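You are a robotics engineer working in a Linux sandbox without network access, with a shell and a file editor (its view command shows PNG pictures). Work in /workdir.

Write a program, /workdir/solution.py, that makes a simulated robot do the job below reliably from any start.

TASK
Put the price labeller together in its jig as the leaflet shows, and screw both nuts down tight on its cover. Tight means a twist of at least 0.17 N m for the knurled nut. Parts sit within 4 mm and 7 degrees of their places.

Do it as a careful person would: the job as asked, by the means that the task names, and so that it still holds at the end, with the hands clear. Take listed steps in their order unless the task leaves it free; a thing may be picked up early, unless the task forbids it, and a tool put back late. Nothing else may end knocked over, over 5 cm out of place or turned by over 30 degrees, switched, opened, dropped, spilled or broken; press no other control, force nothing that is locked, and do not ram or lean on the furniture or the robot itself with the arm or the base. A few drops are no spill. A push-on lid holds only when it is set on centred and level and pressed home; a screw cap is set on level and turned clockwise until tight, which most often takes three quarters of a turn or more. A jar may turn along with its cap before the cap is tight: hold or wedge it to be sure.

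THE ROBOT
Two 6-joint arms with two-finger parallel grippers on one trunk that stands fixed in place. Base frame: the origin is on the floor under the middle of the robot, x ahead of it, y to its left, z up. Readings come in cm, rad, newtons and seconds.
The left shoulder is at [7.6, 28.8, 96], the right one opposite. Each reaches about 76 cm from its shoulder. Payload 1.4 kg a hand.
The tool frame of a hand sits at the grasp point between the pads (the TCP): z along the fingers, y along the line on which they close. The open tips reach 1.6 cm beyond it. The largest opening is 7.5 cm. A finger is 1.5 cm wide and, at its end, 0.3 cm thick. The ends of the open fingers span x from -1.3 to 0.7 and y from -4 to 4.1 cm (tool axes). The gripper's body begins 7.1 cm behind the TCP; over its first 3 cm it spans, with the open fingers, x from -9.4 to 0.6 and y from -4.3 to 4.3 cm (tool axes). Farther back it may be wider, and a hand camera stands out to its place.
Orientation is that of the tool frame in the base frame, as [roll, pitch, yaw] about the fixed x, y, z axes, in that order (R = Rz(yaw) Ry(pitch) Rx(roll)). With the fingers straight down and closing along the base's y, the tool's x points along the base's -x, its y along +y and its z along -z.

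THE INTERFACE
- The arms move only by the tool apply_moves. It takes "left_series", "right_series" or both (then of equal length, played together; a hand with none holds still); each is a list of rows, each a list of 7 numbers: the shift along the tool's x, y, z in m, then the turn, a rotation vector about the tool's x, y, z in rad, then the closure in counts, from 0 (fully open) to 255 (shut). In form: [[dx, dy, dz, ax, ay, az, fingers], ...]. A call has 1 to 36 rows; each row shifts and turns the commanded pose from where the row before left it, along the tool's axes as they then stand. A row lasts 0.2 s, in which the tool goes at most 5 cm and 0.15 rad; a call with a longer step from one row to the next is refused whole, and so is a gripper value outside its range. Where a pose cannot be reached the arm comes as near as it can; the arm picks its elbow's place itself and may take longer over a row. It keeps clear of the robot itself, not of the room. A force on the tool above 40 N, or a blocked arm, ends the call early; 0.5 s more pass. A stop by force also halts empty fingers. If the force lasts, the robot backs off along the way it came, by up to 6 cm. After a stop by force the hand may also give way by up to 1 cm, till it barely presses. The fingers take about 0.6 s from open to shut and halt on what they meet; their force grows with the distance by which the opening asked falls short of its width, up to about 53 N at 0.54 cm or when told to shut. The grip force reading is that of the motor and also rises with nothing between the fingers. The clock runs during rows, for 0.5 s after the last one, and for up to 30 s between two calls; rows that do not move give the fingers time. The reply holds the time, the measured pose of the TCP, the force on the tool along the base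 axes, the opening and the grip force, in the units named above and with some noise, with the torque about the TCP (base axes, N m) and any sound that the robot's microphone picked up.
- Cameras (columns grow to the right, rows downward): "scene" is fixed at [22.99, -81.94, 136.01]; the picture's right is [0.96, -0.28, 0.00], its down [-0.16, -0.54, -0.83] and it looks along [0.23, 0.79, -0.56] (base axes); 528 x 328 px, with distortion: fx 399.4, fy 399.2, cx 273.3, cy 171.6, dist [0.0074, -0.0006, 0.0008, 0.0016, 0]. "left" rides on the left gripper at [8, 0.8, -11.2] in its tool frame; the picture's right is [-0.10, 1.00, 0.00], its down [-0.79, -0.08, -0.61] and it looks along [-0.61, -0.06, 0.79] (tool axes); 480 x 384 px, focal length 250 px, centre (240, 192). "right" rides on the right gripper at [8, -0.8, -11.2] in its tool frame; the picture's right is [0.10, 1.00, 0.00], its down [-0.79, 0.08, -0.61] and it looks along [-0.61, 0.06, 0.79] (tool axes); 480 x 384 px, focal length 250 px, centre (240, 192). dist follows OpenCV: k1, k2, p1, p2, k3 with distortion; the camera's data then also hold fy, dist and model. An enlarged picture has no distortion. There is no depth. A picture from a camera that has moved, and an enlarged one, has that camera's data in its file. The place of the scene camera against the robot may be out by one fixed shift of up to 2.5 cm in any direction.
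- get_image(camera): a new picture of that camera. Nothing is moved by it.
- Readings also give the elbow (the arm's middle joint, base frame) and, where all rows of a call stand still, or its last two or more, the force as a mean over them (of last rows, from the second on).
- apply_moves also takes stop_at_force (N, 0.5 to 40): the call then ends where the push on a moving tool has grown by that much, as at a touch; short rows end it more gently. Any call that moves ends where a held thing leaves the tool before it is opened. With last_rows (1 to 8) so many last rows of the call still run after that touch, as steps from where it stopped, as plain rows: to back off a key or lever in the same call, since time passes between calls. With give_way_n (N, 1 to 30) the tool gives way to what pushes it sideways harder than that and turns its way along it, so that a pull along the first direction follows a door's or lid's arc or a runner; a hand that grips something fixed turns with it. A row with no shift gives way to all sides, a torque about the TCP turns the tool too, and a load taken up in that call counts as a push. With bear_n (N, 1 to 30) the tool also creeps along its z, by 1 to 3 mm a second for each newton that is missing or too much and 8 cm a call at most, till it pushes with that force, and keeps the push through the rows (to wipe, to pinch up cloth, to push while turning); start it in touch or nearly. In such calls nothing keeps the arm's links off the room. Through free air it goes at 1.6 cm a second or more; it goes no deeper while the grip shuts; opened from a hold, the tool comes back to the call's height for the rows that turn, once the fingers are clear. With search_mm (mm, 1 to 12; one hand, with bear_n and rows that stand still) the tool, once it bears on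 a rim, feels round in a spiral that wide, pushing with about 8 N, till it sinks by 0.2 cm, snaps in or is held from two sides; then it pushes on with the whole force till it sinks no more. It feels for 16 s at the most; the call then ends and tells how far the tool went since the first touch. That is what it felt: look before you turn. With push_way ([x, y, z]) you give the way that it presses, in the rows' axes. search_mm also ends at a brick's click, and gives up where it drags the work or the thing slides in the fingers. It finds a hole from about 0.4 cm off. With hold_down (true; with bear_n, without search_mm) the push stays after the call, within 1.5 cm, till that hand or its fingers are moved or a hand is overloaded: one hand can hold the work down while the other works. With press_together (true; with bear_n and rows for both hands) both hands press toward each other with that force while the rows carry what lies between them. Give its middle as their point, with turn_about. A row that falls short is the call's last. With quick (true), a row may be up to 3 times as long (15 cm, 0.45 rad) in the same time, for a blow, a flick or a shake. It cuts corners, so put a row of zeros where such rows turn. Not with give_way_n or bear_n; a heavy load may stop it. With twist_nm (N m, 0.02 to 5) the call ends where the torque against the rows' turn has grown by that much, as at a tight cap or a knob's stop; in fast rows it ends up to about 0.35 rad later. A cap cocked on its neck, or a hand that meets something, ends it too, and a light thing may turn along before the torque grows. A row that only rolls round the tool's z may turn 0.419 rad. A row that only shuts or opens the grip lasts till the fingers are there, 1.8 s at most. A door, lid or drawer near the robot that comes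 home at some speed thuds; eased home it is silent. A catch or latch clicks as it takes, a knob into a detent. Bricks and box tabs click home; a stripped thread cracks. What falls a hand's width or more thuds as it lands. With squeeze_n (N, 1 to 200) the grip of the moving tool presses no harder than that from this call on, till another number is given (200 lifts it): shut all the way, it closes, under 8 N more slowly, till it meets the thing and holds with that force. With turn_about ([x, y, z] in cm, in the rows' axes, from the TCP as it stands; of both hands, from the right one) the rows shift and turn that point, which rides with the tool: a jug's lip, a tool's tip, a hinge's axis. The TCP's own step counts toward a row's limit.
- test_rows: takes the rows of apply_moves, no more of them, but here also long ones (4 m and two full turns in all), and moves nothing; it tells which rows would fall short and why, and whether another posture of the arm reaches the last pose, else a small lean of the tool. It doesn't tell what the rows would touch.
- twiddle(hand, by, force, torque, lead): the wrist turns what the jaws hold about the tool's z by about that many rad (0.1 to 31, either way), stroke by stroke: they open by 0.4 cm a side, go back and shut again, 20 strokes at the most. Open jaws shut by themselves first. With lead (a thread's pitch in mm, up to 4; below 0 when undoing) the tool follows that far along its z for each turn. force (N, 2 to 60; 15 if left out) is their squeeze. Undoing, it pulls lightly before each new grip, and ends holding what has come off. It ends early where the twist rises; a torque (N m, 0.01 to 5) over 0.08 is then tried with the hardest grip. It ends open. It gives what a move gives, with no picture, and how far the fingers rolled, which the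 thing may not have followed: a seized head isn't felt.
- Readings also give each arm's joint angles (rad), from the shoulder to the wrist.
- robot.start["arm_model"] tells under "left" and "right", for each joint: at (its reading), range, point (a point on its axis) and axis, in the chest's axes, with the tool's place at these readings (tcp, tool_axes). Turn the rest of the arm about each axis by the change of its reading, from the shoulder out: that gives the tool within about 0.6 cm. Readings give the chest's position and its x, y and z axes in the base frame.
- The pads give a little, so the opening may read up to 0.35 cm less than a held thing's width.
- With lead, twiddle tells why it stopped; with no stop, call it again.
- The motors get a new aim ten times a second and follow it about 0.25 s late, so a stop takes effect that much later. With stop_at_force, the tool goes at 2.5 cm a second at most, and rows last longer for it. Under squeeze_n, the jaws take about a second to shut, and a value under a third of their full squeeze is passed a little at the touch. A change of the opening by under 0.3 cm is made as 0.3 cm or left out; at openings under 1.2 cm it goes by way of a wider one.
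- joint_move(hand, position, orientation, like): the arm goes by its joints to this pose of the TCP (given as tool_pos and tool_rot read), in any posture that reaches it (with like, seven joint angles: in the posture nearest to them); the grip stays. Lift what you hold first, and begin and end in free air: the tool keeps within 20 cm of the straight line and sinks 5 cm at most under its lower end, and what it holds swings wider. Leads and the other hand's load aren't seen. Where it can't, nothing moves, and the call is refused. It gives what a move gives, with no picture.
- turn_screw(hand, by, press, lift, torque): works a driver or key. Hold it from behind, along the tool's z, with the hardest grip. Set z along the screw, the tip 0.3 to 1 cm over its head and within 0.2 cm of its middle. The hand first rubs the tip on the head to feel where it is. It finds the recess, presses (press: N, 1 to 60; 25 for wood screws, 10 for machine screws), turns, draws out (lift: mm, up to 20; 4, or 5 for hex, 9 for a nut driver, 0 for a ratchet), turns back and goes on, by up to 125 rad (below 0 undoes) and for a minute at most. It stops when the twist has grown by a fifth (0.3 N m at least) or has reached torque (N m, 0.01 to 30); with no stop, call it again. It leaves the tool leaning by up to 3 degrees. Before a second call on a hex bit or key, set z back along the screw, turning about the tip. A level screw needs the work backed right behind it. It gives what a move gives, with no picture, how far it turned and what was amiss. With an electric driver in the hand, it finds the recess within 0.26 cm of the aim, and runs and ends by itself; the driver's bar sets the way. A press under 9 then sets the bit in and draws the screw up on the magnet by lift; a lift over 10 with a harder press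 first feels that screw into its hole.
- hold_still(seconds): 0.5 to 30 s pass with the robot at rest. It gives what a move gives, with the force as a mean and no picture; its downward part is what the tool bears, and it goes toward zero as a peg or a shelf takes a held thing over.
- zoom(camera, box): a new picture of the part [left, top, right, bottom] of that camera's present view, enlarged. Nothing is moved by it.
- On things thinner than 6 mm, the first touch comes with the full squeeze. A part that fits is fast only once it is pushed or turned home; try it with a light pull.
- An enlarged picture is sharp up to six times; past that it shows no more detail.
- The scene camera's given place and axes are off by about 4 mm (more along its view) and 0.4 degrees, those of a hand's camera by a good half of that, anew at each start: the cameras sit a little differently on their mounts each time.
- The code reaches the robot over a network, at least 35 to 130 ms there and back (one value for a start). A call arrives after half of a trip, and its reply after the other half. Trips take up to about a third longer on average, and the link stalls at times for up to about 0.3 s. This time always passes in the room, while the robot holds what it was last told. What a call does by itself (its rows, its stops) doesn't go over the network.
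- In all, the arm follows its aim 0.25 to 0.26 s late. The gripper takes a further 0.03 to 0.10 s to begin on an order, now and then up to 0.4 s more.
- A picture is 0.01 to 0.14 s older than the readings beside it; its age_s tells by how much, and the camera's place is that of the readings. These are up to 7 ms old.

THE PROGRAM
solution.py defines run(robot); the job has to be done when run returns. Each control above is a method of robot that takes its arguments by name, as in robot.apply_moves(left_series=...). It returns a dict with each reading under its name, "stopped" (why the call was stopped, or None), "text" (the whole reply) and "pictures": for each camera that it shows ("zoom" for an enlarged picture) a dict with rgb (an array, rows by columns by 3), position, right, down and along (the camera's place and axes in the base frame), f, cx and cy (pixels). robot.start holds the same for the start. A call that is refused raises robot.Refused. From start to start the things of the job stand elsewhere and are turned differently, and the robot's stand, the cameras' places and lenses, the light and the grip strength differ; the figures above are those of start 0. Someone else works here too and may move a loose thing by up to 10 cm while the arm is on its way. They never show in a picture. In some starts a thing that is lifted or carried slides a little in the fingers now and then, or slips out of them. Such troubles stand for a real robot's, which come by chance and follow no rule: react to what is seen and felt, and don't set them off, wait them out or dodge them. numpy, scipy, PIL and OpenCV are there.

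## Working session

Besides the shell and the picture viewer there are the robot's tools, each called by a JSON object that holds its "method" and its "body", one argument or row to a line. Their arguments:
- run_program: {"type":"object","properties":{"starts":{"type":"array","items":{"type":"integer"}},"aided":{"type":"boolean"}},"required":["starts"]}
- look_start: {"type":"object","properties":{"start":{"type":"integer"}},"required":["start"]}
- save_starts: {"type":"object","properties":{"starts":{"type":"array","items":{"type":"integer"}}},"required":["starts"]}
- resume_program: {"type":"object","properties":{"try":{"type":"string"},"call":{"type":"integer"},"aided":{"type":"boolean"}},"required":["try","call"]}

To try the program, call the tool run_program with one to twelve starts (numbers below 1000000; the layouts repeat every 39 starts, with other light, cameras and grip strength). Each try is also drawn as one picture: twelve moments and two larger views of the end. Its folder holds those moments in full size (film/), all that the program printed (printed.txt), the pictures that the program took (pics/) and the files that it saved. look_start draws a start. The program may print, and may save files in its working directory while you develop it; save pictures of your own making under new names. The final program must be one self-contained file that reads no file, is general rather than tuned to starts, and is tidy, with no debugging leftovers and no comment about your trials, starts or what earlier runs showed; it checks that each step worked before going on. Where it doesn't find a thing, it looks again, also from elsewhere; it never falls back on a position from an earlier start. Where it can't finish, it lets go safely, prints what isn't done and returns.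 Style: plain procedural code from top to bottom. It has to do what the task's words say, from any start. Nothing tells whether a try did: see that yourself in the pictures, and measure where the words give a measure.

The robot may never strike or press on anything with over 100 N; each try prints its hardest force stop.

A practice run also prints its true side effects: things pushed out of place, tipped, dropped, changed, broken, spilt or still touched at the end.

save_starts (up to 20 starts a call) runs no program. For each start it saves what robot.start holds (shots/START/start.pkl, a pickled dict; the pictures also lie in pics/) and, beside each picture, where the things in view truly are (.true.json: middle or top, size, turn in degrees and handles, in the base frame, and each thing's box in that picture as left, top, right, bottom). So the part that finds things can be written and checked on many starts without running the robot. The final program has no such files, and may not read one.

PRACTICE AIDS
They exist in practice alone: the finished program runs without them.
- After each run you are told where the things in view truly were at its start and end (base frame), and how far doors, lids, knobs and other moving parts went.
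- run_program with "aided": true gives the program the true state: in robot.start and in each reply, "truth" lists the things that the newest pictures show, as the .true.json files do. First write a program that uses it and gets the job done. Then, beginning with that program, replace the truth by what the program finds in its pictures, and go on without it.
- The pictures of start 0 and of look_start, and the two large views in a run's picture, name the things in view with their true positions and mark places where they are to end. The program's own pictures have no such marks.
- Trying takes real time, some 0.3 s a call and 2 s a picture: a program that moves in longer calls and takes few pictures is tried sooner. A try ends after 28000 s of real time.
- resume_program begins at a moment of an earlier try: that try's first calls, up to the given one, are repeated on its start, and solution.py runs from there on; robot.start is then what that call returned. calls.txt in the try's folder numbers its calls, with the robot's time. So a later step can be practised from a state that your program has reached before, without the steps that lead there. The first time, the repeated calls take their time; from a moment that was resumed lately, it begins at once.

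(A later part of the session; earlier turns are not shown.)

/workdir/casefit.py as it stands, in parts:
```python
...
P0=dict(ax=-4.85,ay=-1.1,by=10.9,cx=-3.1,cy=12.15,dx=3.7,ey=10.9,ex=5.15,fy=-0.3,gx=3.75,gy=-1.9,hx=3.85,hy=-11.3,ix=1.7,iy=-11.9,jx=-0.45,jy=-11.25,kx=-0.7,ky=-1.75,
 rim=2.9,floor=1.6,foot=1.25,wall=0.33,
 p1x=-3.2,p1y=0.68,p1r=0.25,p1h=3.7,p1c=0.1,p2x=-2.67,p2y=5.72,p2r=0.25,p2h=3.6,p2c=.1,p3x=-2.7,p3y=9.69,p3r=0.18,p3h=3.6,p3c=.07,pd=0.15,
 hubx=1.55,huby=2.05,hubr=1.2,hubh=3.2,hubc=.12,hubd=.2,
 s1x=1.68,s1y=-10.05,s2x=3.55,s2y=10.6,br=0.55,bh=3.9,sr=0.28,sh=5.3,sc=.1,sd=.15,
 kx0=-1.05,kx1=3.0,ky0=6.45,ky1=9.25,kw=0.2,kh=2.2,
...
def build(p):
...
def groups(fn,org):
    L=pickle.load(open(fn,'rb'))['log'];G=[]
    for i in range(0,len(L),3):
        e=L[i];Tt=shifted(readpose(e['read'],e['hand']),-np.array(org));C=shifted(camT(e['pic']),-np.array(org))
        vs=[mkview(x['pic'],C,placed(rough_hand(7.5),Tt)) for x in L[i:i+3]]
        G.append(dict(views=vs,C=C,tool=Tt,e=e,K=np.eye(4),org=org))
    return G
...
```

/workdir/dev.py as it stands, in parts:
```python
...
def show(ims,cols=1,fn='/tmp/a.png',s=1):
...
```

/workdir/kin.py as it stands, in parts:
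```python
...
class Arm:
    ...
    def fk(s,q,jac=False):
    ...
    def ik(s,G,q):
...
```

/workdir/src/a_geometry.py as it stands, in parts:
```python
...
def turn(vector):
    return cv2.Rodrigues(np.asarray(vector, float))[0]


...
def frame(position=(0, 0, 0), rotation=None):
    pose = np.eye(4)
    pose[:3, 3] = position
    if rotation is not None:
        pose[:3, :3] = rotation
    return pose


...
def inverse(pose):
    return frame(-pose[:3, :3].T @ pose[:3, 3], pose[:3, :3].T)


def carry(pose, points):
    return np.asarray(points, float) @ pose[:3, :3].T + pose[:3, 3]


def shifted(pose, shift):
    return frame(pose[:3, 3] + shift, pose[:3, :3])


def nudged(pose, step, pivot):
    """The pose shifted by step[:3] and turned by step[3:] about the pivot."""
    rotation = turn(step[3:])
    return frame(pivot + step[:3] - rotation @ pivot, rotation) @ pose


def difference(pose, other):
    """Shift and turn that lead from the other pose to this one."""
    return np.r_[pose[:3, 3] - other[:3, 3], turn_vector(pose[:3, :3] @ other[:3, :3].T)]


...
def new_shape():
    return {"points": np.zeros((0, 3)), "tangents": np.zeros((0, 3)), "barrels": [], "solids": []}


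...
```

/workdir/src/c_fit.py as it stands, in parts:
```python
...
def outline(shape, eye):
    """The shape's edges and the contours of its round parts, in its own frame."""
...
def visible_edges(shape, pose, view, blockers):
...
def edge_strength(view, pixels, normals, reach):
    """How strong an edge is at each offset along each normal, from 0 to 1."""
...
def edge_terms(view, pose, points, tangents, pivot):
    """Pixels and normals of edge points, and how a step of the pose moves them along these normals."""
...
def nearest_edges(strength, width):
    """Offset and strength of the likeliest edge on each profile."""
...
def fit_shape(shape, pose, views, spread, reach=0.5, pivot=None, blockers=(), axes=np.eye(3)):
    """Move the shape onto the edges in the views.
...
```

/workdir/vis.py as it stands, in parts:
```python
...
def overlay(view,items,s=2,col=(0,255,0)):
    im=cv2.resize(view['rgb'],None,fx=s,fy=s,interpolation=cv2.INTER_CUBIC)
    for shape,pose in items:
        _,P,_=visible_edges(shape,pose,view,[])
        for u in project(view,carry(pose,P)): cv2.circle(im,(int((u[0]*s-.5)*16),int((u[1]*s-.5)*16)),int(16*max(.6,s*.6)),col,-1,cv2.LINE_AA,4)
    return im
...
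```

View /tmp/a.png

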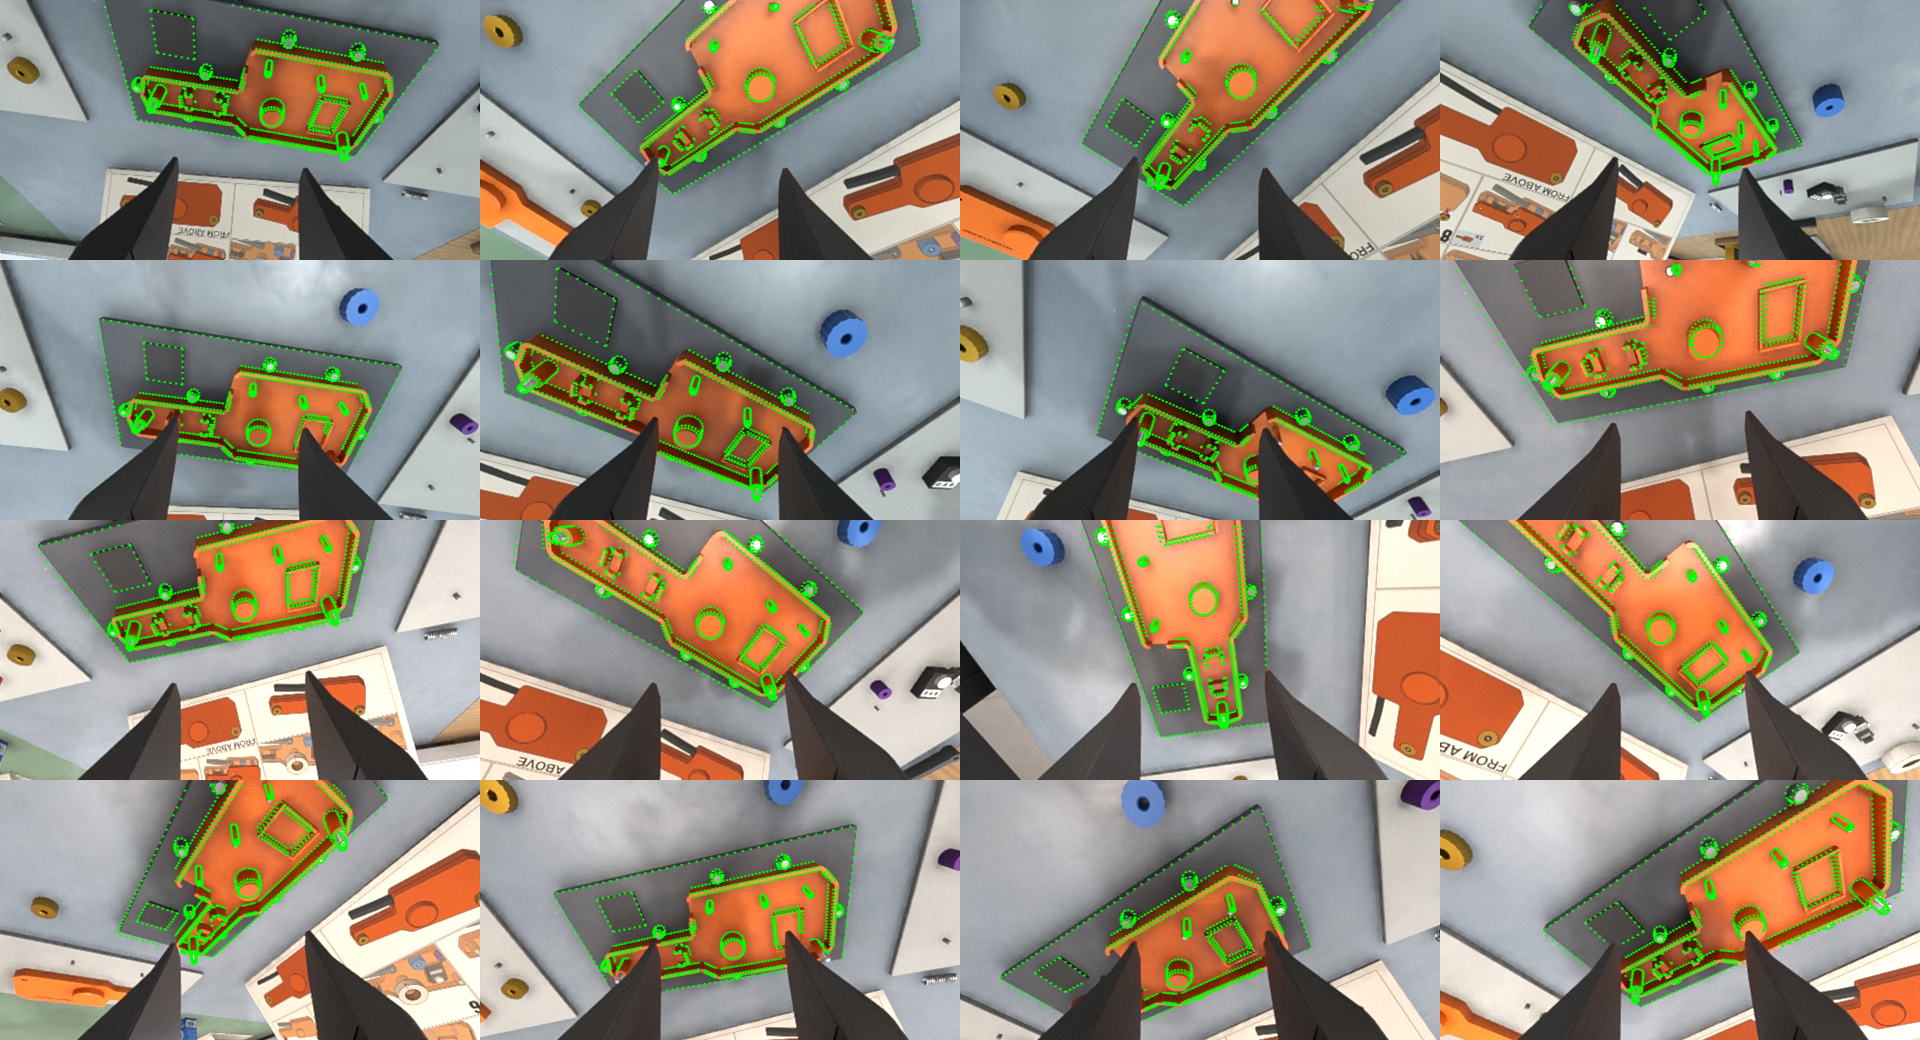

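```bash
cd /workdir; cat >> vis.py <<'EOF'
_cnt={'mode':None,'list':[],'i':0}
def add_line(shape, start, end, step=0.3, margin=0.1):
    start, end = np.array(start, float), np.array(end, float)
    length = np.linalg.norm(end - start); margin = min(margin, 0.3 * length); n=max(2, int(length / step))
    if _cnt['mode']=='rec': _cnt['list'].append(n)
    if _cnt['mode']=='play': n=_cnt['list'][_cnt['i']];_cnt['i']+=1
    along = np.linspace(margin, length - margin, n); tangent = (end - start) / length
    shape["points"] = np.vstack([shape["points"], start + along[:, None] * tangent])
    shape["tangents"] = np.vstack([shape["tangents"], np.tile(tangent, (len(along), 1))])
def bundle(build,P,G,widths,sig=None,pose_sig=None,shared=False,verbose=True):
    """G: groups with 'views' and object pose 'K' (shared: one pose for all)"""
    P=dict(P);names=list(P);x0=np.array([P[k] for k in names],float);x=x0.copy();n=len(x)
    sg=np.array([(sig or {}).get(k,0.3) for k in names]);ng=1 if shared else len(G)
    for width in widths:
        _cnt.update(mode='rec',list=[]);s=build(dict(zip(names,x)));alt=[]
        for k in range(n):
            y=x.copy();y[k]+=1e-3;_cnt.update(mode='play',i=0);alt.append(build(dict(zip(names,y))))
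        _cnt['mode']=None;A=[];O=[];W=[];S=[]
        for gi,g in enumerate(G):
            for v in g['views']:
                keep,p,t=visible_edges(s,g['K'],v,[])
                if len(p)<5: continue
                pix,nor,sl=edge_terms(v,g['K'],p,t,g['K'][:3,3])
                soft=max(width*np.median(np.linalg.norm(sl[:,:3],axis=1)),1.0)
                off,pk=nearest_edges(edge_strength(v,pix,nor,int(2*soft)+2),soft)
                eye=carry(inverse(g['K']),v['pose'][:3,3]);Jm=np.zeros((len(p),n+6*ng))
                so=sl[:,:3]@g['K'][:3,:3]
                for k in range(n): Jm[:,k]=np.sum((outline(alt[k],eye)[0][keep]-p)*so,1)/1e-3
                j=0 if shared else gi
                Jm[:,n+6*j:n+6*j+6]=sl;A.append(Jm);O.append(off);W.append(pk);S.append(np.full(len(p),max(.5*soft,.5)))
        A,O,W,S=map(np.concatenate,(A,O,W,S));d=np.zeros(A.shape[1])
        pr=np.r_[1/sg**2,np.tile(1/np.square(pose_sig if pose_sig is not None else [1]*6),ng)]
        for _ in range(4):
            w=W/(1+((O-A@d)/S)**2)**2/(2*S)**2
            H=(A.T*w)@A+np.diag(pr);d=np.linalg.solve(H,(A.T*w)@O-pr*np.r_[x-x0,np.zeros(6*ng)])
        x+=d[:n]
        for gi,g in enumerate(G):
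            j=0 if shared else gi;g['K']=nudged(g['K'],d[n+6*j:n+6*j+6],g['K'][:3,3])
        r=(O-A@d)[W>.25]
        if verbose: print(width,len(O),'med',np.median(abs(r)).round(3),'inl',np.mean(abs(r)<1).round(3))
    return dict(zip(names,[round(float(a),3) for a in x]))
EOF
cat > t1.py <<'EOF'
from casefit import *
G=groups('runs/004_start4/log.pkl',(41,1,74))+groups('runs/004_start17/log.pkl',(46,-4,74))
s=build(P0)
for g in G:
    K,sc,n=fit_shape(s,np.eye(4),g['views'][:1],[.5,.5,.5,.06,.06,.06],3.0,g['C'][:3,3])
    g['K'],sc2,n=fit_shape(s,K,g['views'][:1],[.3,.3,.3,.02,.02,.02],0.7,g['C'][:3,3]);print(round(sc2,2),end=' ')
sig={k:1e-3 for k in('jx0','jx1','jy0','jy1','jh')}
P=bundle(build,P0,G,[.2,.2,.15,.15,.1,.1],sig)
s=build(P)
for g in G: g['K'],sc2,n=fit_shape(s,g['K'],g['views'],[.3,.3,.3,.02,.02,.02],0.7,g['C'][:3,3]);print(round(sc2,2),end=' ')
P=bundle(build,P,G,[.15,.15,.1,.1,.07,.05,.05],sig)
print(P);pickle.dump((P,[g['K'] for g in G]),open('case1.pkl','wb'));s=build(P)
show([overlay(G[i]['views'][j],[(s,G[i]['K'])]) for i,j in ((0,1),(0,2),(7,1),(7,2))],2)
EOF
time python3 t1.py
```

```text
0.74 0.75 0.77 0.71 0.81 0.69 0.75 0.66 0.74 0.77 0.76 0.79 0.72 0.82 0.62 0.67 0.76 0.78 0.79 0.76 0.82 0.73 0.77 0.73 0.67 0.7 0.68 0.2 58842 med 0.511 inl 0.695
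0.2 58072 med 0.426 inl 0.746
0.15 57572 med 0.366 inl 0.793
0.15 57464 med 0.353 inl 0.799
0.1 57898 med 0.333 inl 0.815
0.1 59695 med 0.312 inl 0.821
0.89 0.88 0.84 0.86 0.9 0.86 0.86 0.58 0.53 0.87 0.86 0.88 0.85 0.91 0.87 0.88 0.9 0.89 0.88 0.87 0.91 0.88 0.89 0.89 0.86 0.86 0.89 0.15 59331 med nan inl 0.0/workdir/vis.py:28: RuntimeWarning: invalid value encountered in divide
  along = np.linspace(margin, length - margin, n); tangent = (end - start) / length
Traceback (most recent call last):
  File "/workdir/t1.py", line 11, in <module>
    P=bundle(build,P,G,[.15,.15,.1,.1,.07,.05,.05],sig)
  File "/workdir/vis.py", line 36, in bundle
    _cnt.update(mode='rec',list=[]);s=build(dict(zip(names,x)));alt=[]
                                      ~~~~~^^^^^^^^^^^^^^^^^^^^
  File "/workdir/casefit.py", line 19, in build
    for u,v,z in ((a,b,g.rim),(c,d,g.rim),(a,b,g.foot),(c,d,g.floor)): add_line(s,(*u,z),(*v,z),0.35,0.4)
                                                                       ~~~~~~~~^^^^^^^^^^^^^^^^^^^^^^^^^^
  File "/workdir/vis.py", line 25, in add_line
    length = np.linalg.norm(end - start); margin = min(margin, 0.3 * length); n=max(2, int(length / step))
                                                                                       ~~~^^^^^^^^^^^^^^^
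ValueError: cannot convert float NaN to integer

real	1m7.226s
user	1m21.104s
sys	0m1.858s
```

View /tmp/a.png

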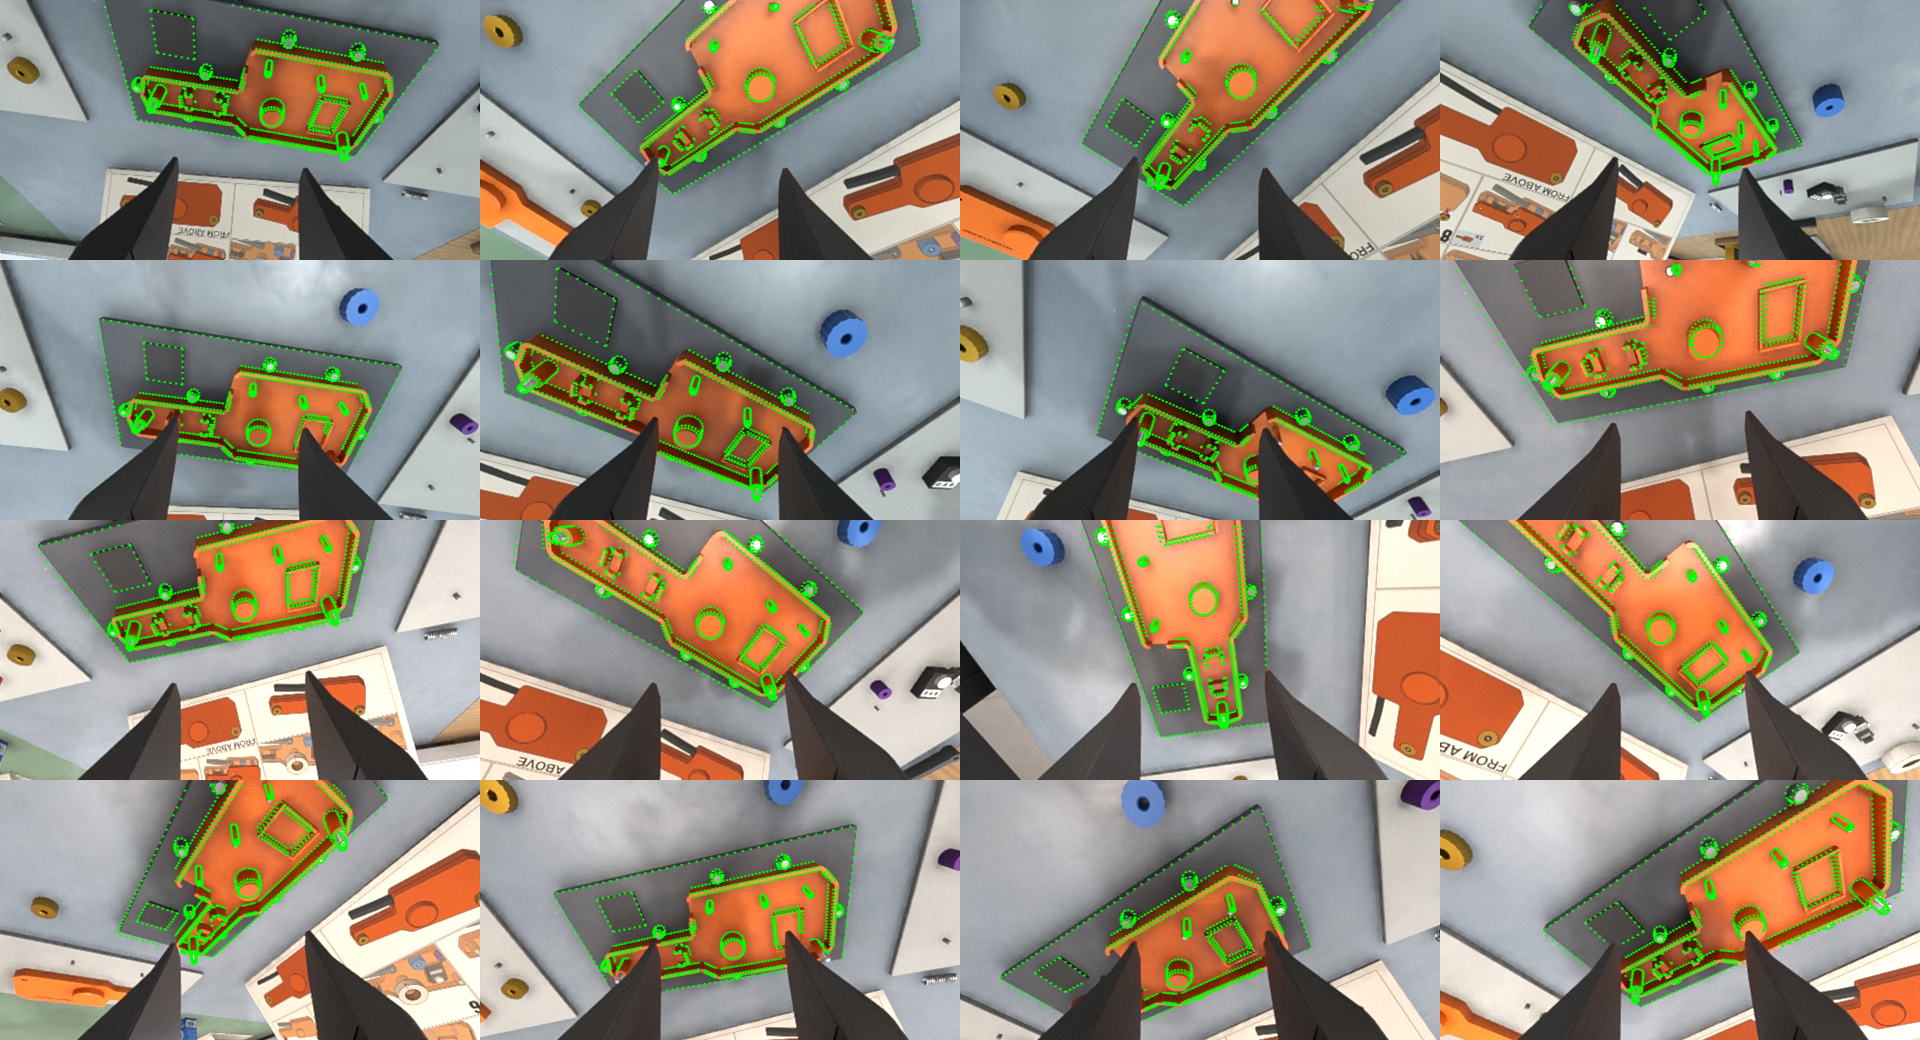

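```bash
cd /workdir; cat > t1.py <<'EOF'
from casefit import *
G=groups('runs/004_start4/log.pkl',(41,1,74))+groups('runs/004_start17/log.pkl',(46,-4,74))
s=build(P0)
for g in G:
    K,sc,n=fit_shape(s,np.eye(4),g['views'][:1],[.5,.5,.5,.06,.06,.06],3.0,g['C'][:3,3])
    g['K'],sc2,n=fit_shape(s,K,g['views'][:1],[.3,.3,.3,.02,.02,.02],0.7,g['C'][:3,3])
sig={k:1e-3 for k in('jx0','jx1','jy0','jy1','jh')}
sig2=dict(sig,**{k:1e-4 for k in ('cin','cout','ew','kw','pd','sd','gd','gc','p1c','p2c','p3c','sc','hubc','hubd','wall')})
P=bundle(build,P0,G,[.2,.2,.15,.15],sig2)
s=build(P)
for g in G: g['K'],g['sc'],n=fit_shape(s,g['K'],g['views'][:1],[.5,.5,.5,.03,.03,.03],1.0,g['C'][:3,3]);print(round(g['sc'],2),end=' ')
H=[g for g in G if g['sc']>.8]
P=bundle(build,P,H,[.15,.1,.1],sig2)
P=bundle(build,P,H,[.05,.05,.03,.03],sig)
print(P);pickle.dump((P,[g['K'] for g in G]),open('case1.pkl','wb'));s=build(P)
show([overlay(G[i]['views'][j],[(s,G[i]['K'])]) for i,j in ((0,1),(0,2),(1,1),(1,2))],2)
EOF
time python3 t1.py
```

```text
0.2 58842 med 0.53 inl 0.697
0.2 58207 med 0.442 inl 0.759
0.15 58046 med 0.378 inl 0.805
0.15 58007 med 0.356 inl 0.82
0.84 0.9 0.84 0.85 0.88 0.83 0.88 0.9 0.87 0.9 0.84 0.89 0.86 0.87 0.84 0.88 0.86 0.88 0.86 0.87 0.87 0.87 0.9 0.85 0.81 0.82 0.88 0.15 57937 med 0.354 inl 0.822
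0.1 57873 med 0.325 inl 0.84
0.1 57712 med 0.315 inl 0.847
0.05 57757 med 0.28 inl 0.864
0.05 57399 med 0.262 inl 0.865
0.03 57374 med 0.252 inl 0.87
0.03 57570 med 0.251 inl 0.869
{'ax': -4.836, 'ay': -1.497, 'by': 10.614, 'cx': -2.998, 'cy': 12.141, 'dx': 3.892, 'ey': 10.832, 'ex': 5.304, 'fy': -0.499, 'gx': 3.797, 'gy': -2.117, 'hx': 3.801, 'hy': -11.412, 'ix': 1.647, 'iy': -12.019, 'jx': -0.589, 'jy': -11.398, 'kx': -0.597, 'ky': -2.141, 'rim': 3.019, 'floor': 1.65, 'foot': 1.266, 'wall': 0.346, 'p1x': -3.196, 'p1y': 0.313, 'p1r': 0.293, 'p1h': 3.813, 'p1c': 0.105, 'p2x': -2.592, 'p2y': 5.356, 'p2r': 0.274, 'p2h': 3.822, 'p2c': 0.096, 'p3x': -2.595, 'p3y': 9.391, 'p3r': 0.192, 'p3h': 3.834, 'p3c': 0.062, 'pd': 0.176, 'hubx': 1.639, 'huby': 1.727, 'hubr': 1.244, 'hubh': 3.643, 'hubc': 0.136, 'hubd': 0.248, 's1x': 1.611, 's1y': -10.28, 's2x': 3.673, 's2y': 10.711, 'br': 0.573, 'bh': 4.033, 'sr': 0.296, 'sh': 5.237, 'sc': 0.085, 'sd': 0.106, 'kx0': -0.75, 'kx1': 3.103, 'ky0': 6.192, 'ky1': 9.198, 'kw': 0.172, 'kh': 2.306, 'g1x': -5.364, 'g1y': 1.52, 'g2x': -5.364, 'g2y': 7.572, 'g3x': -1.122, 'g3y': -5.536, 'g4x': 1.66, 'g4y': -12.565, 'g5x': 0.438, 'g5y': 12.668, 'g6x': 5.831, 'g6y': 1.529, 'g7x': 5.827, 'g7y': 7.577, 'g8x': 4.329, 'g8y': -7.552, 'gr': 0.502, 'gh': 2.318, 'gc': 0.13, 'gd': 0.266, 'jx0': -7.0, 'jx1': 7.0, 'jy0': -14.0, 'jy1': 14.0, 'jh': 1.2, 'qx0': -5.609, 'qx1': -2.202, 'qy0': -10.076, 'qy1': -6.549, 'qh': 1.597, 'cx0': 1.607, 'c1y': -4.021, 'c2y': -7.052, 'cw': 0.321, 'cin': 0.727, 'cout': 0.974, 'ch': 3.326, 'e1y': -3.225, 'e2y': -7.855, 'ew': 0.123, 'el': 0.63, 'eh': 3.429}
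real	1m37.014s
user	1m50.075s
sys	0m2.579s
```

View /tmp/a.png

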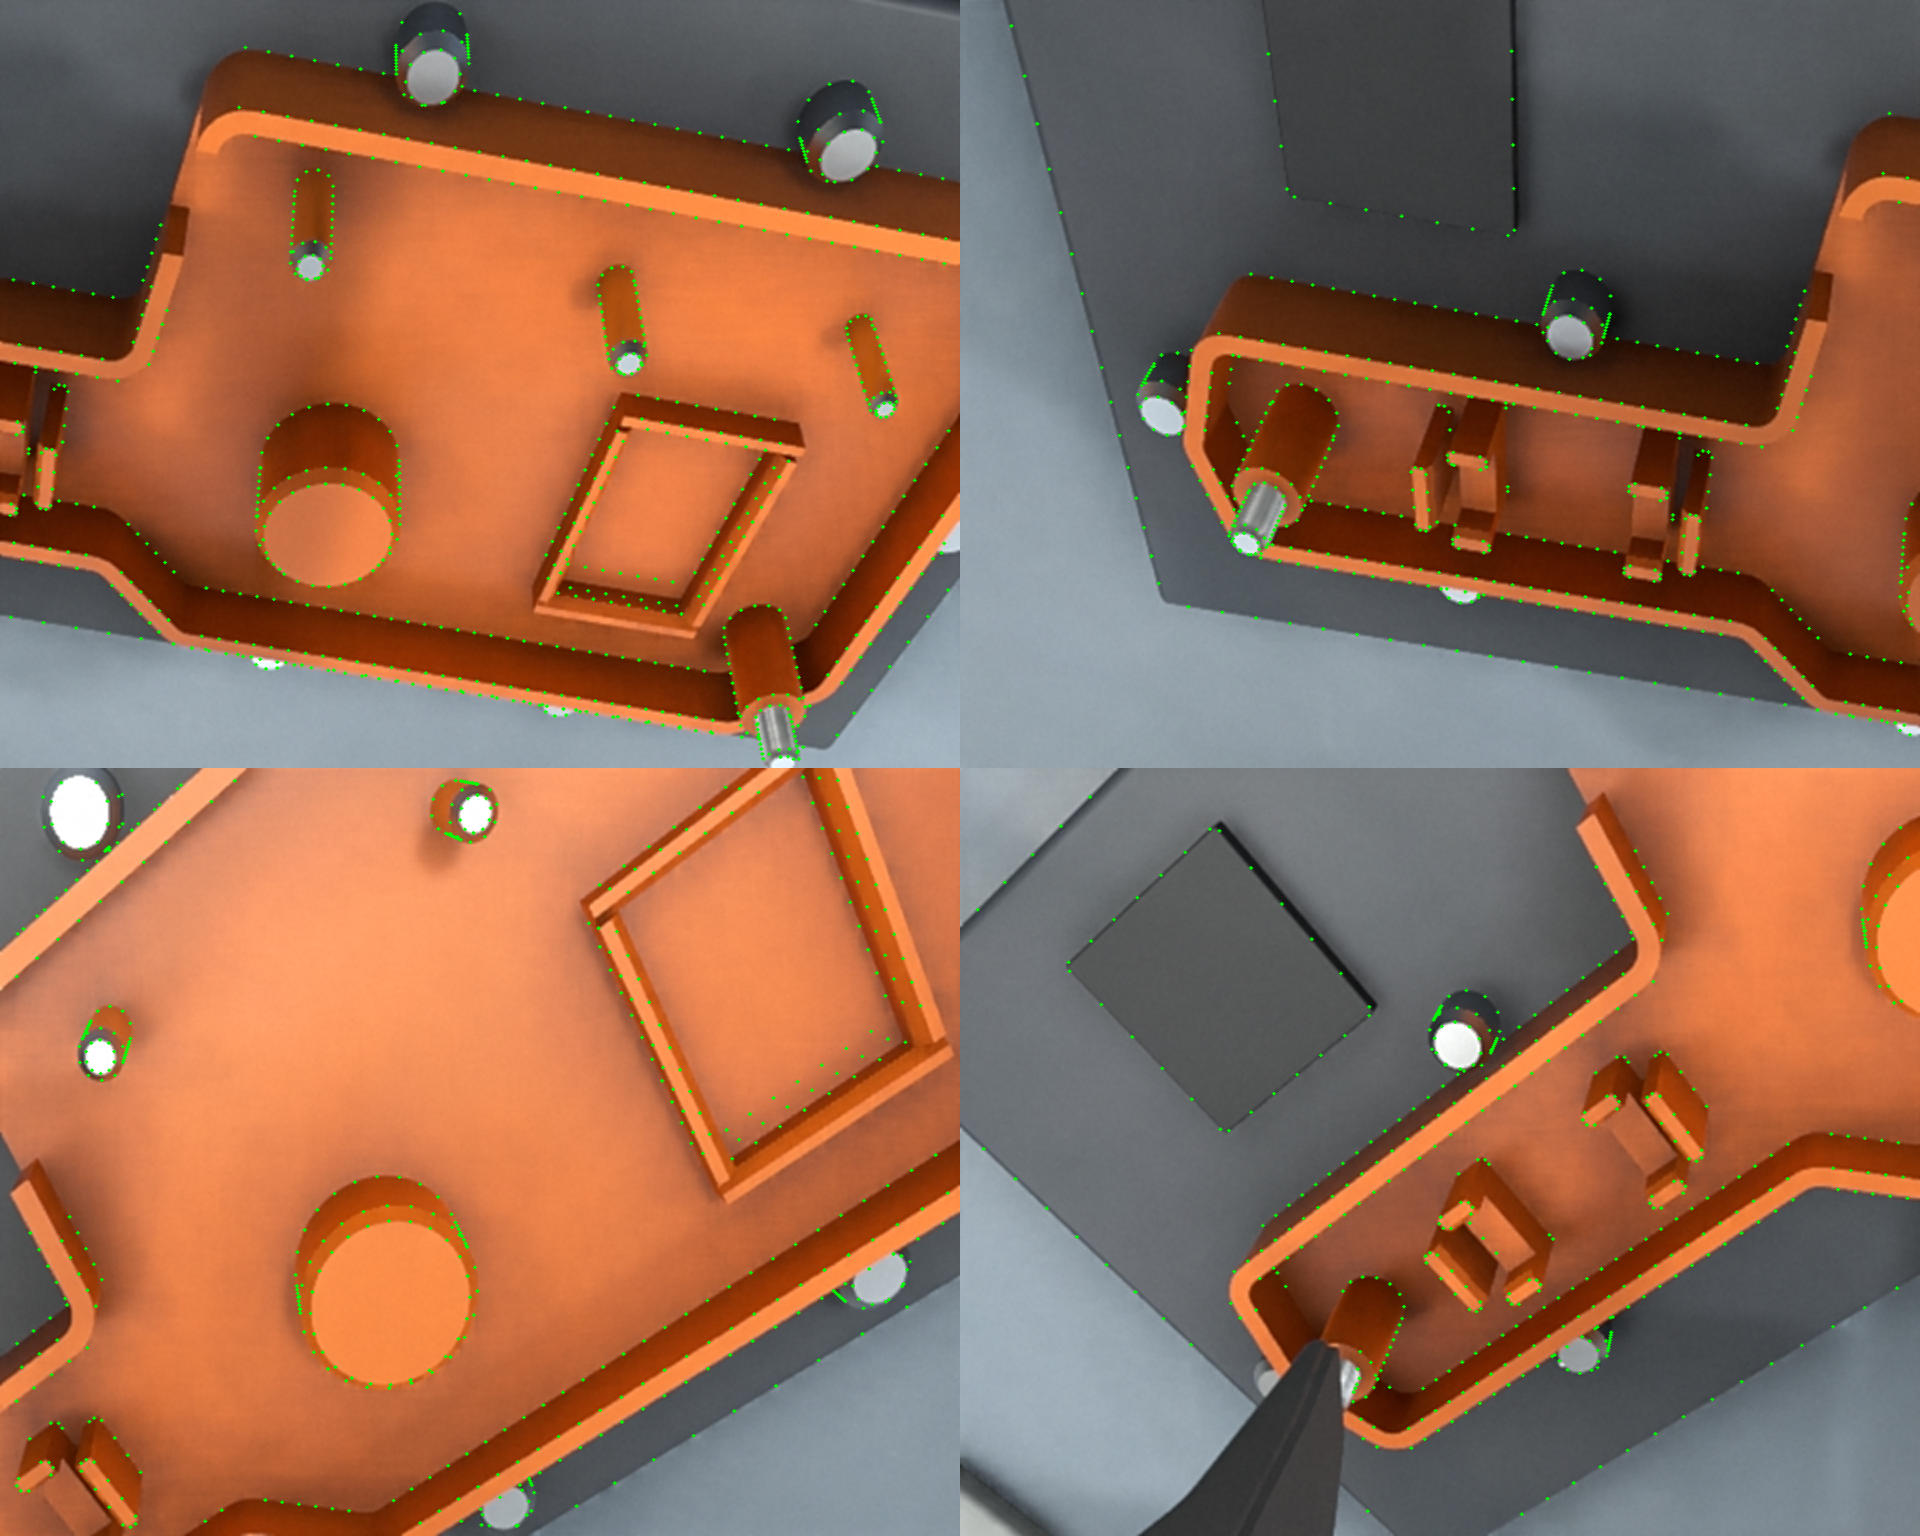

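```bash
cd /workdir; cat > t2.py <<'EOF'
from casefit import *
G=groups('runs/004_start4/log.pkl',(41,1,74))+groups('runs/004_start17/log.pkl',(46,-4,74))
P,Ks=pickle.load(open('case1.pkl','rb'))
for k in P:
    P[k]=(P[k]-1.2)/1.0085+1.2 if k in('rim','floor','foot','bh','sh','kh','gh','jh','qh','ch','eh','hubh','p1h','p2h','p3h') else P[k]/1.0085
P.update(kx0=-0.72,kx1=3.5,ky0=6.2,ky1=9.15,kw=.2,kh=2.25,s1y=-10.2,s2y=10.6,s1x=1.6,s2x=3.62,rim=3.0,sh=5.2)
s=build(P)
for g,K in zip(G,Ks): g['K'],g['sc'],n=fit_shape(s,K,g['views'],[.3,.3,.3,.01,.01,.01],0.3,g['C'][:3,3])
sig={k:1e-4 for k in('s1y','s2y','s1x','s2x','rim')}
P=bundle(build,P,G,[.12,.08,.05,.05,.03,.03],sig)
print(P);pickle.dump((P,[g['K'] for g in G]),open('case2.pkl','wb'));s=build(P)
show([overlay(G[i]['views'][j],[(s,G[i]['K'])],1) for i,j in ((0,1),(1,1),(7,1),(20,1))],4)
data=[dict(start=g['org'],hand=g['e']['hand'],q=g['e']['read'][g['e']['hand']+'_joint angles'],tool=shifted(g['tool'],g['org']),cam=shifted(g['C'],g['org']),truecam=shifted(inverse(g['K'])@g['C'],g['org'])) for g in G]
pickle.dump(data,open('cal0.pkl','wb'))
EOF
time python3 t2.py
cat > t3.py <<'EOF'
from vis import *
from kin import Arm,J
data=pickle.load(open('cal0.pkl','rb'))
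for org,fn in (((41,1,74),'runs/004_start4/log.pkl'),((46,-4,74),'runs/004_start17/log.pkl')):
  M=pickle.load(open(fn,'rb'))['model']
  for h in HANDS:
    A=Arm(M[h]);D=[d for d in data if d['start']==org and d['hand']==h]
    print(org,h,len(D))
    for d in D:
        d['qq']=A.ik(d['tool'],np.array(d['q'])[J])[0];d['mount']=inverse(d['tool'])@d['cam']
        tt=d['truecam']@inverse(d['mount']);qt=A.ik(tt,d['qq'])[0]
        print(d['qq'].round(2),'dq',np.degrees(qt-d['qq']).round(2),'dT',difference(tt,d['tool'])[:3].round(2),(d['qq']-np.array(d['q'])[J]).round(3).max())
    def res(x):
        return np.concatenate([difference(A.fk(d['qq']+x[:6])@frame(x[6:9],turn(x[9:12]))@d['mount'],d['truecam'])*[1,1,1,20,20,20] for d in D]+[x[6:9]/.2*.03,x[9:12]/.005*.03])
    s=least_squares(res,np.zeros(12));print('fit',np.degrees(s.x[:6]),s.x[6:9],np.degrees(s.x[9:]),'rms',s.fun[:-6].reshape(-1,6).std(0))
EOF
python3 t3.py
```

```text
0.12 57601 med 0.312 inl 0.845
0.08 57173 med 0.275 inl 0.861
0.05 57205 med 0.257 inl 0.87
0.05 57330 med 0.252 inl 0.87
0.03 57354 med 0.243 inl 0.875
0.03 57405 med 0.242 inl 0.874
{'ax': -4.795, 'ay': -1.496, 'by': 10.515, 'cx': -2.985, 'cy': 12.021, 'dx': 3.835, 'ey': 10.717, 'ex': 5.238, 'fy': -0.506, 'gx': 3.751, 'gy': -2.106, 'hx': 3.758, 'hy': -11.314, 'ix': 1.629, 'iy': -11.92, 'jx': -0.586, 'jy': -11.31, 'kx': -0.596, 'ky': -2.133, 'rim': 3.0, 'floor': 1.641, 'foot': 1.257, 'wall': 0.343, 'p1x': -3.171, 'p1y': 0.299, 'p1r': 0.29, 'p1h': 3.794, 'p1c': 0.103, 'p2x': -2.575, 'p2y': 5.297, 'p2r': 0.271, 'p2h': 3.801, 'p2c': 0.095, 'p3x': -2.581, 'p3y': 9.295, 'p3r': 0.19, 'p3h': 3.811, 'p3c': 0.062, 'pd': 0.178, 'hubx': 1.618, 'huby': 1.701, 'hubr': 1.234, 'hubh': 3.615, 'hubc': 0.137, 'hubd': 0.244, 's1x': 1.6, 's1y': -10.2, 's2x': 3.62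, 's2y': 10.6, 'br': 0.567, 'bh': 4.002, 'sr': 0.293, 'sh': 5.197, 'sc': 0.085, 'sd': 0.094, 'kx0': -0.752, 'kx1': 3.422, 'ky0': 6.125, 'ky1': 9.103, 'kw': 0.168, 'kh': 2.292, 'g1x': -5.32, 'g1y': 1.494, 'g2x': -5.323, 'g2y': 7.496, 'g3x': -1.118, 'g3y': -5.498, 'g4x': 1.636, 'g4y': -12.46, 'g5x': 0.419, 'g5y': 12.541, 'g6x': 5.755, 'g6y': 1.506, 'g7x': 5.75, 'g7y': 7.493, 'g8x': 4.275, 'g8y': -7.488, 'gr': 0.496, 'gh': 2.309, 'gc': 0.129, 'gd': 0.265, 'jx0': -6.911, 'jx1': 6.915, 'jy0': -13.919, 'jy1': 13.912, 'jh': 1.178, 'qx0': -5.556, 'qx1': -2.178, 'qy0': -10.008, 'qy1': -6.508, 'qh': 1.587, 'cx0': 1.586, 'c1y': -3.995, 'c2y': -6.998, 'cw': 0.318, 'cin': 0.72, 'cout': 0.963, 'ch': 3.302, 'e1y': -3.205, 'e2y': -7.795, 'ew': 0.122, 'el': 0.624, 'eh': 3.405}
(41, 1, 74) left 9
[0.61 1.12 0.51 1.38 1.57 0.6 ] dq [  0.18  13.85 -23.14   8.76   1.75  -5.33] dT [-0.7   1.35 -1.94] 0.005
[0.77 0.5  1.46 0.92 1.81 0.74] dq [-0.51  2.99 -4.59  3.45  1.44 -5.95] dT [ 0.93  0.7  -0.02] 0.002
[0.55 0.81 1.06 1.26 1.57 1.34] dq [ 0.03  4.09 -6.15  5.    1.99 -5.44] dT [ 0.05  0.76 -0.55] 0.003
[ 0.78  1.03  0.66  1.44  1.57 -0.79] dq [-0.06  5.51 -9.22  5.29  1.72 -5.23] dT [ 0.59  0.56 -0.35] 0.002
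[0.55 0.76 1.17 1.23 1.57 1.59] dq [ 0.12  3.51 -4.92  4.44  2.09 -5.39] dT [-0.15  0.71 -0.61] 0.001
[ 0.65  0.21  1.96  0.47  1.51 -0.11] dq [-0.19  2.81 -2.54  2.97  1.53 -5.39] dT [ 0.56  0.81 -0.81] 0.002
[0.69 0.75 1.19 1.2  1.56 0.69] dq [-0.27  3.37 -4.73  4.08  1.86 -5.52] dT [ 0.52  0.96 -0.38] 0.001
[0.62 0.51 1.74 0.72 1.61 0.27] dq [ 0.12  2.81 -3.33  3.47  1.59 -5.43] dT [ 0.34  0.72 -0.4 ] 0.001
[0.8  0.74 1.35 0.89 1.64 0.44] dq [-0.25  2.98 -4.08  4.06  1.72 -5.68] dT [ 0.56  0.98 -0.45] 0.002
fit [-0.109  3.546 -3.47   2.979  1.847 -5.47 ] [ 0.004 -0.032 -0.503] [0.081 0.082 0.005] rms [0.196 0.114 0.293 0.211 0.258 0.046]
(41, 1, 74) right 7
[0.81 0.56 1.38 0.97 1.82 0.79] dq [-0.6   1.47 -1.21  2.33  0.5  -3.54] dT [ 0.05 -1.1  -0.56] 0.002
[0.6  0.88 0.94 1.32 1.58 1.38] dq [-0.21  3.65 -5.98  5.03  0.65 -3.07] dT [-0.05 -0.53 -0.28] 0.001
[0.59 0.81 1.08 1.26 1.57 1.64] dq [ 0.06  3.48 -5.52  4.85  0.75 -2.9 ] dT [-0.14 -0.29 -0.32] 0.001
[ 0.7   0.26  1.91  0.46  1.53 -0.07] dq [-1.17  1.56 -0.88  2.21  0.04 -4.11] dT [ 0.31 -1.23 -0.85] 0.001
[0.73 0.82 1.08 1.24 1.57 0.73] dq [-0.63  2.06 -2.9   3.37  0.68 -3.39] dT [ 0.18 -1.   -0.2 ] -0.0
[0.83 0.82 1.22 0.95 1.65 0.48] dq [-0.72  1.63 -1.86  2.99  0.56 -3.71] dT [ 0.21 -1.24 -0.42] 0.003
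[0.66 0.56 1.67 0.75 1.63 0.31] dq [-0.59  1.42 -1.48  2.65  0.5  -3.67] dT [ 0.   -1.02 -0.29] 0.001
fit [-1.224  3.138 -3.71   3.356  0.272 -4.115] [ 0.677  0.151 -0.385] [ 0.012 -0.303 -0.024] rms [0.139 0.132 0.134 0.042 0.066 0.033]
(46, -4, 74) left 4
[0.78 0.82 0.94 1.12 1.81 0.74] dq [ 1.25 -1.22  2.9  -2.63  1.79 -0.66] dT [-0.35 -0.38 -0.24] 0.002
[ 0.68  0.46  1.63  0.54  1.52 -0.09] dq [ 1.06 -0.44  1.26 -1.87  2.03 -0.93] dT [-0.01 -0.24 -0.11] -0.0
[0.65 0.76 1.31 0.91 1.62 0.29] dq [ 1.02 -0.87  2.16 -2.45  1.7  -0.86] dT [-0.12 -0.2  -0.28] 0.001
[0.8  1.16 0.56 1.26 1.64 0.44] dq [ 0.89 -2.12  5.01 -3.87  1.78 -0.81] dT [-0.11 -0.2  -0.39] 0.008
fit [ 1.327 -0.107  0.95  -1.929  1.88  -0.623] [ 0.188  0.338 -0.073] [-0.056  0.083 -0.053] rms [0.054 0.077 0.062 0.047 0.038 0.03 ]
(46, -4, 74) right 7
[0.65 0.57 1.37 0.93 1.77 0.62] dq [ 1.11 -2.13  3.54 -3.2   1.66  2.89] dT [-0.35  0.42  0.03] 0.003
[0.45 1.01 0.68 1.44 1.58 1.23] dq [ 0.8  -4.08  7.84 -5.59  1.55  2.8 ] dT [-0.12  0.26 -0.22] 0.004
[0.45 0.92 0.89 1.34 1.57 1.49] dq [ 1.04 -2.92  5.57 -4.46  1.65  2.93] dT [-0.14  0.38 -0.23] 0.004
[ 0.51  0.31  1.84  0.49  1.44 -0.24] dq [ 0.57 -1.77  2.45 -2.57  1.73  2.57] dT [-0.19  0.01  0.2 ] 0.002
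[0.58 0.86 1.   1.28 1.57 0.58] dq [ 0.69 -2.86  5.22 -4.37  1.63  2.86] dT [-0.13  0.19 -0.23] 0.001
[0.68 0.84 1.2  0.95 1.62 0.33] dq [ 0.76 -2.08  4.1  -3.84  1.68  2.85] dT [-0.22  0.24 -0.17] 0.001
[0.5  0.62 1.57 0.79 1.6  0.15] dq [ 0.65 -1.91  3.2  -3.28  1.62  2.67] dT [-0.14  0.14 -0.03] 0.001
fit [ 1.351 -1.514  3.502 -3.871  1.84   3.235] [-0.131 -0.518 -0.306] [0.008 0.101 0.082] rms [0.083 0.12  0.111 0.041 0.047 0.043]
real	0m52.498s
user	0m58.171s
sys	0m1.518s
```

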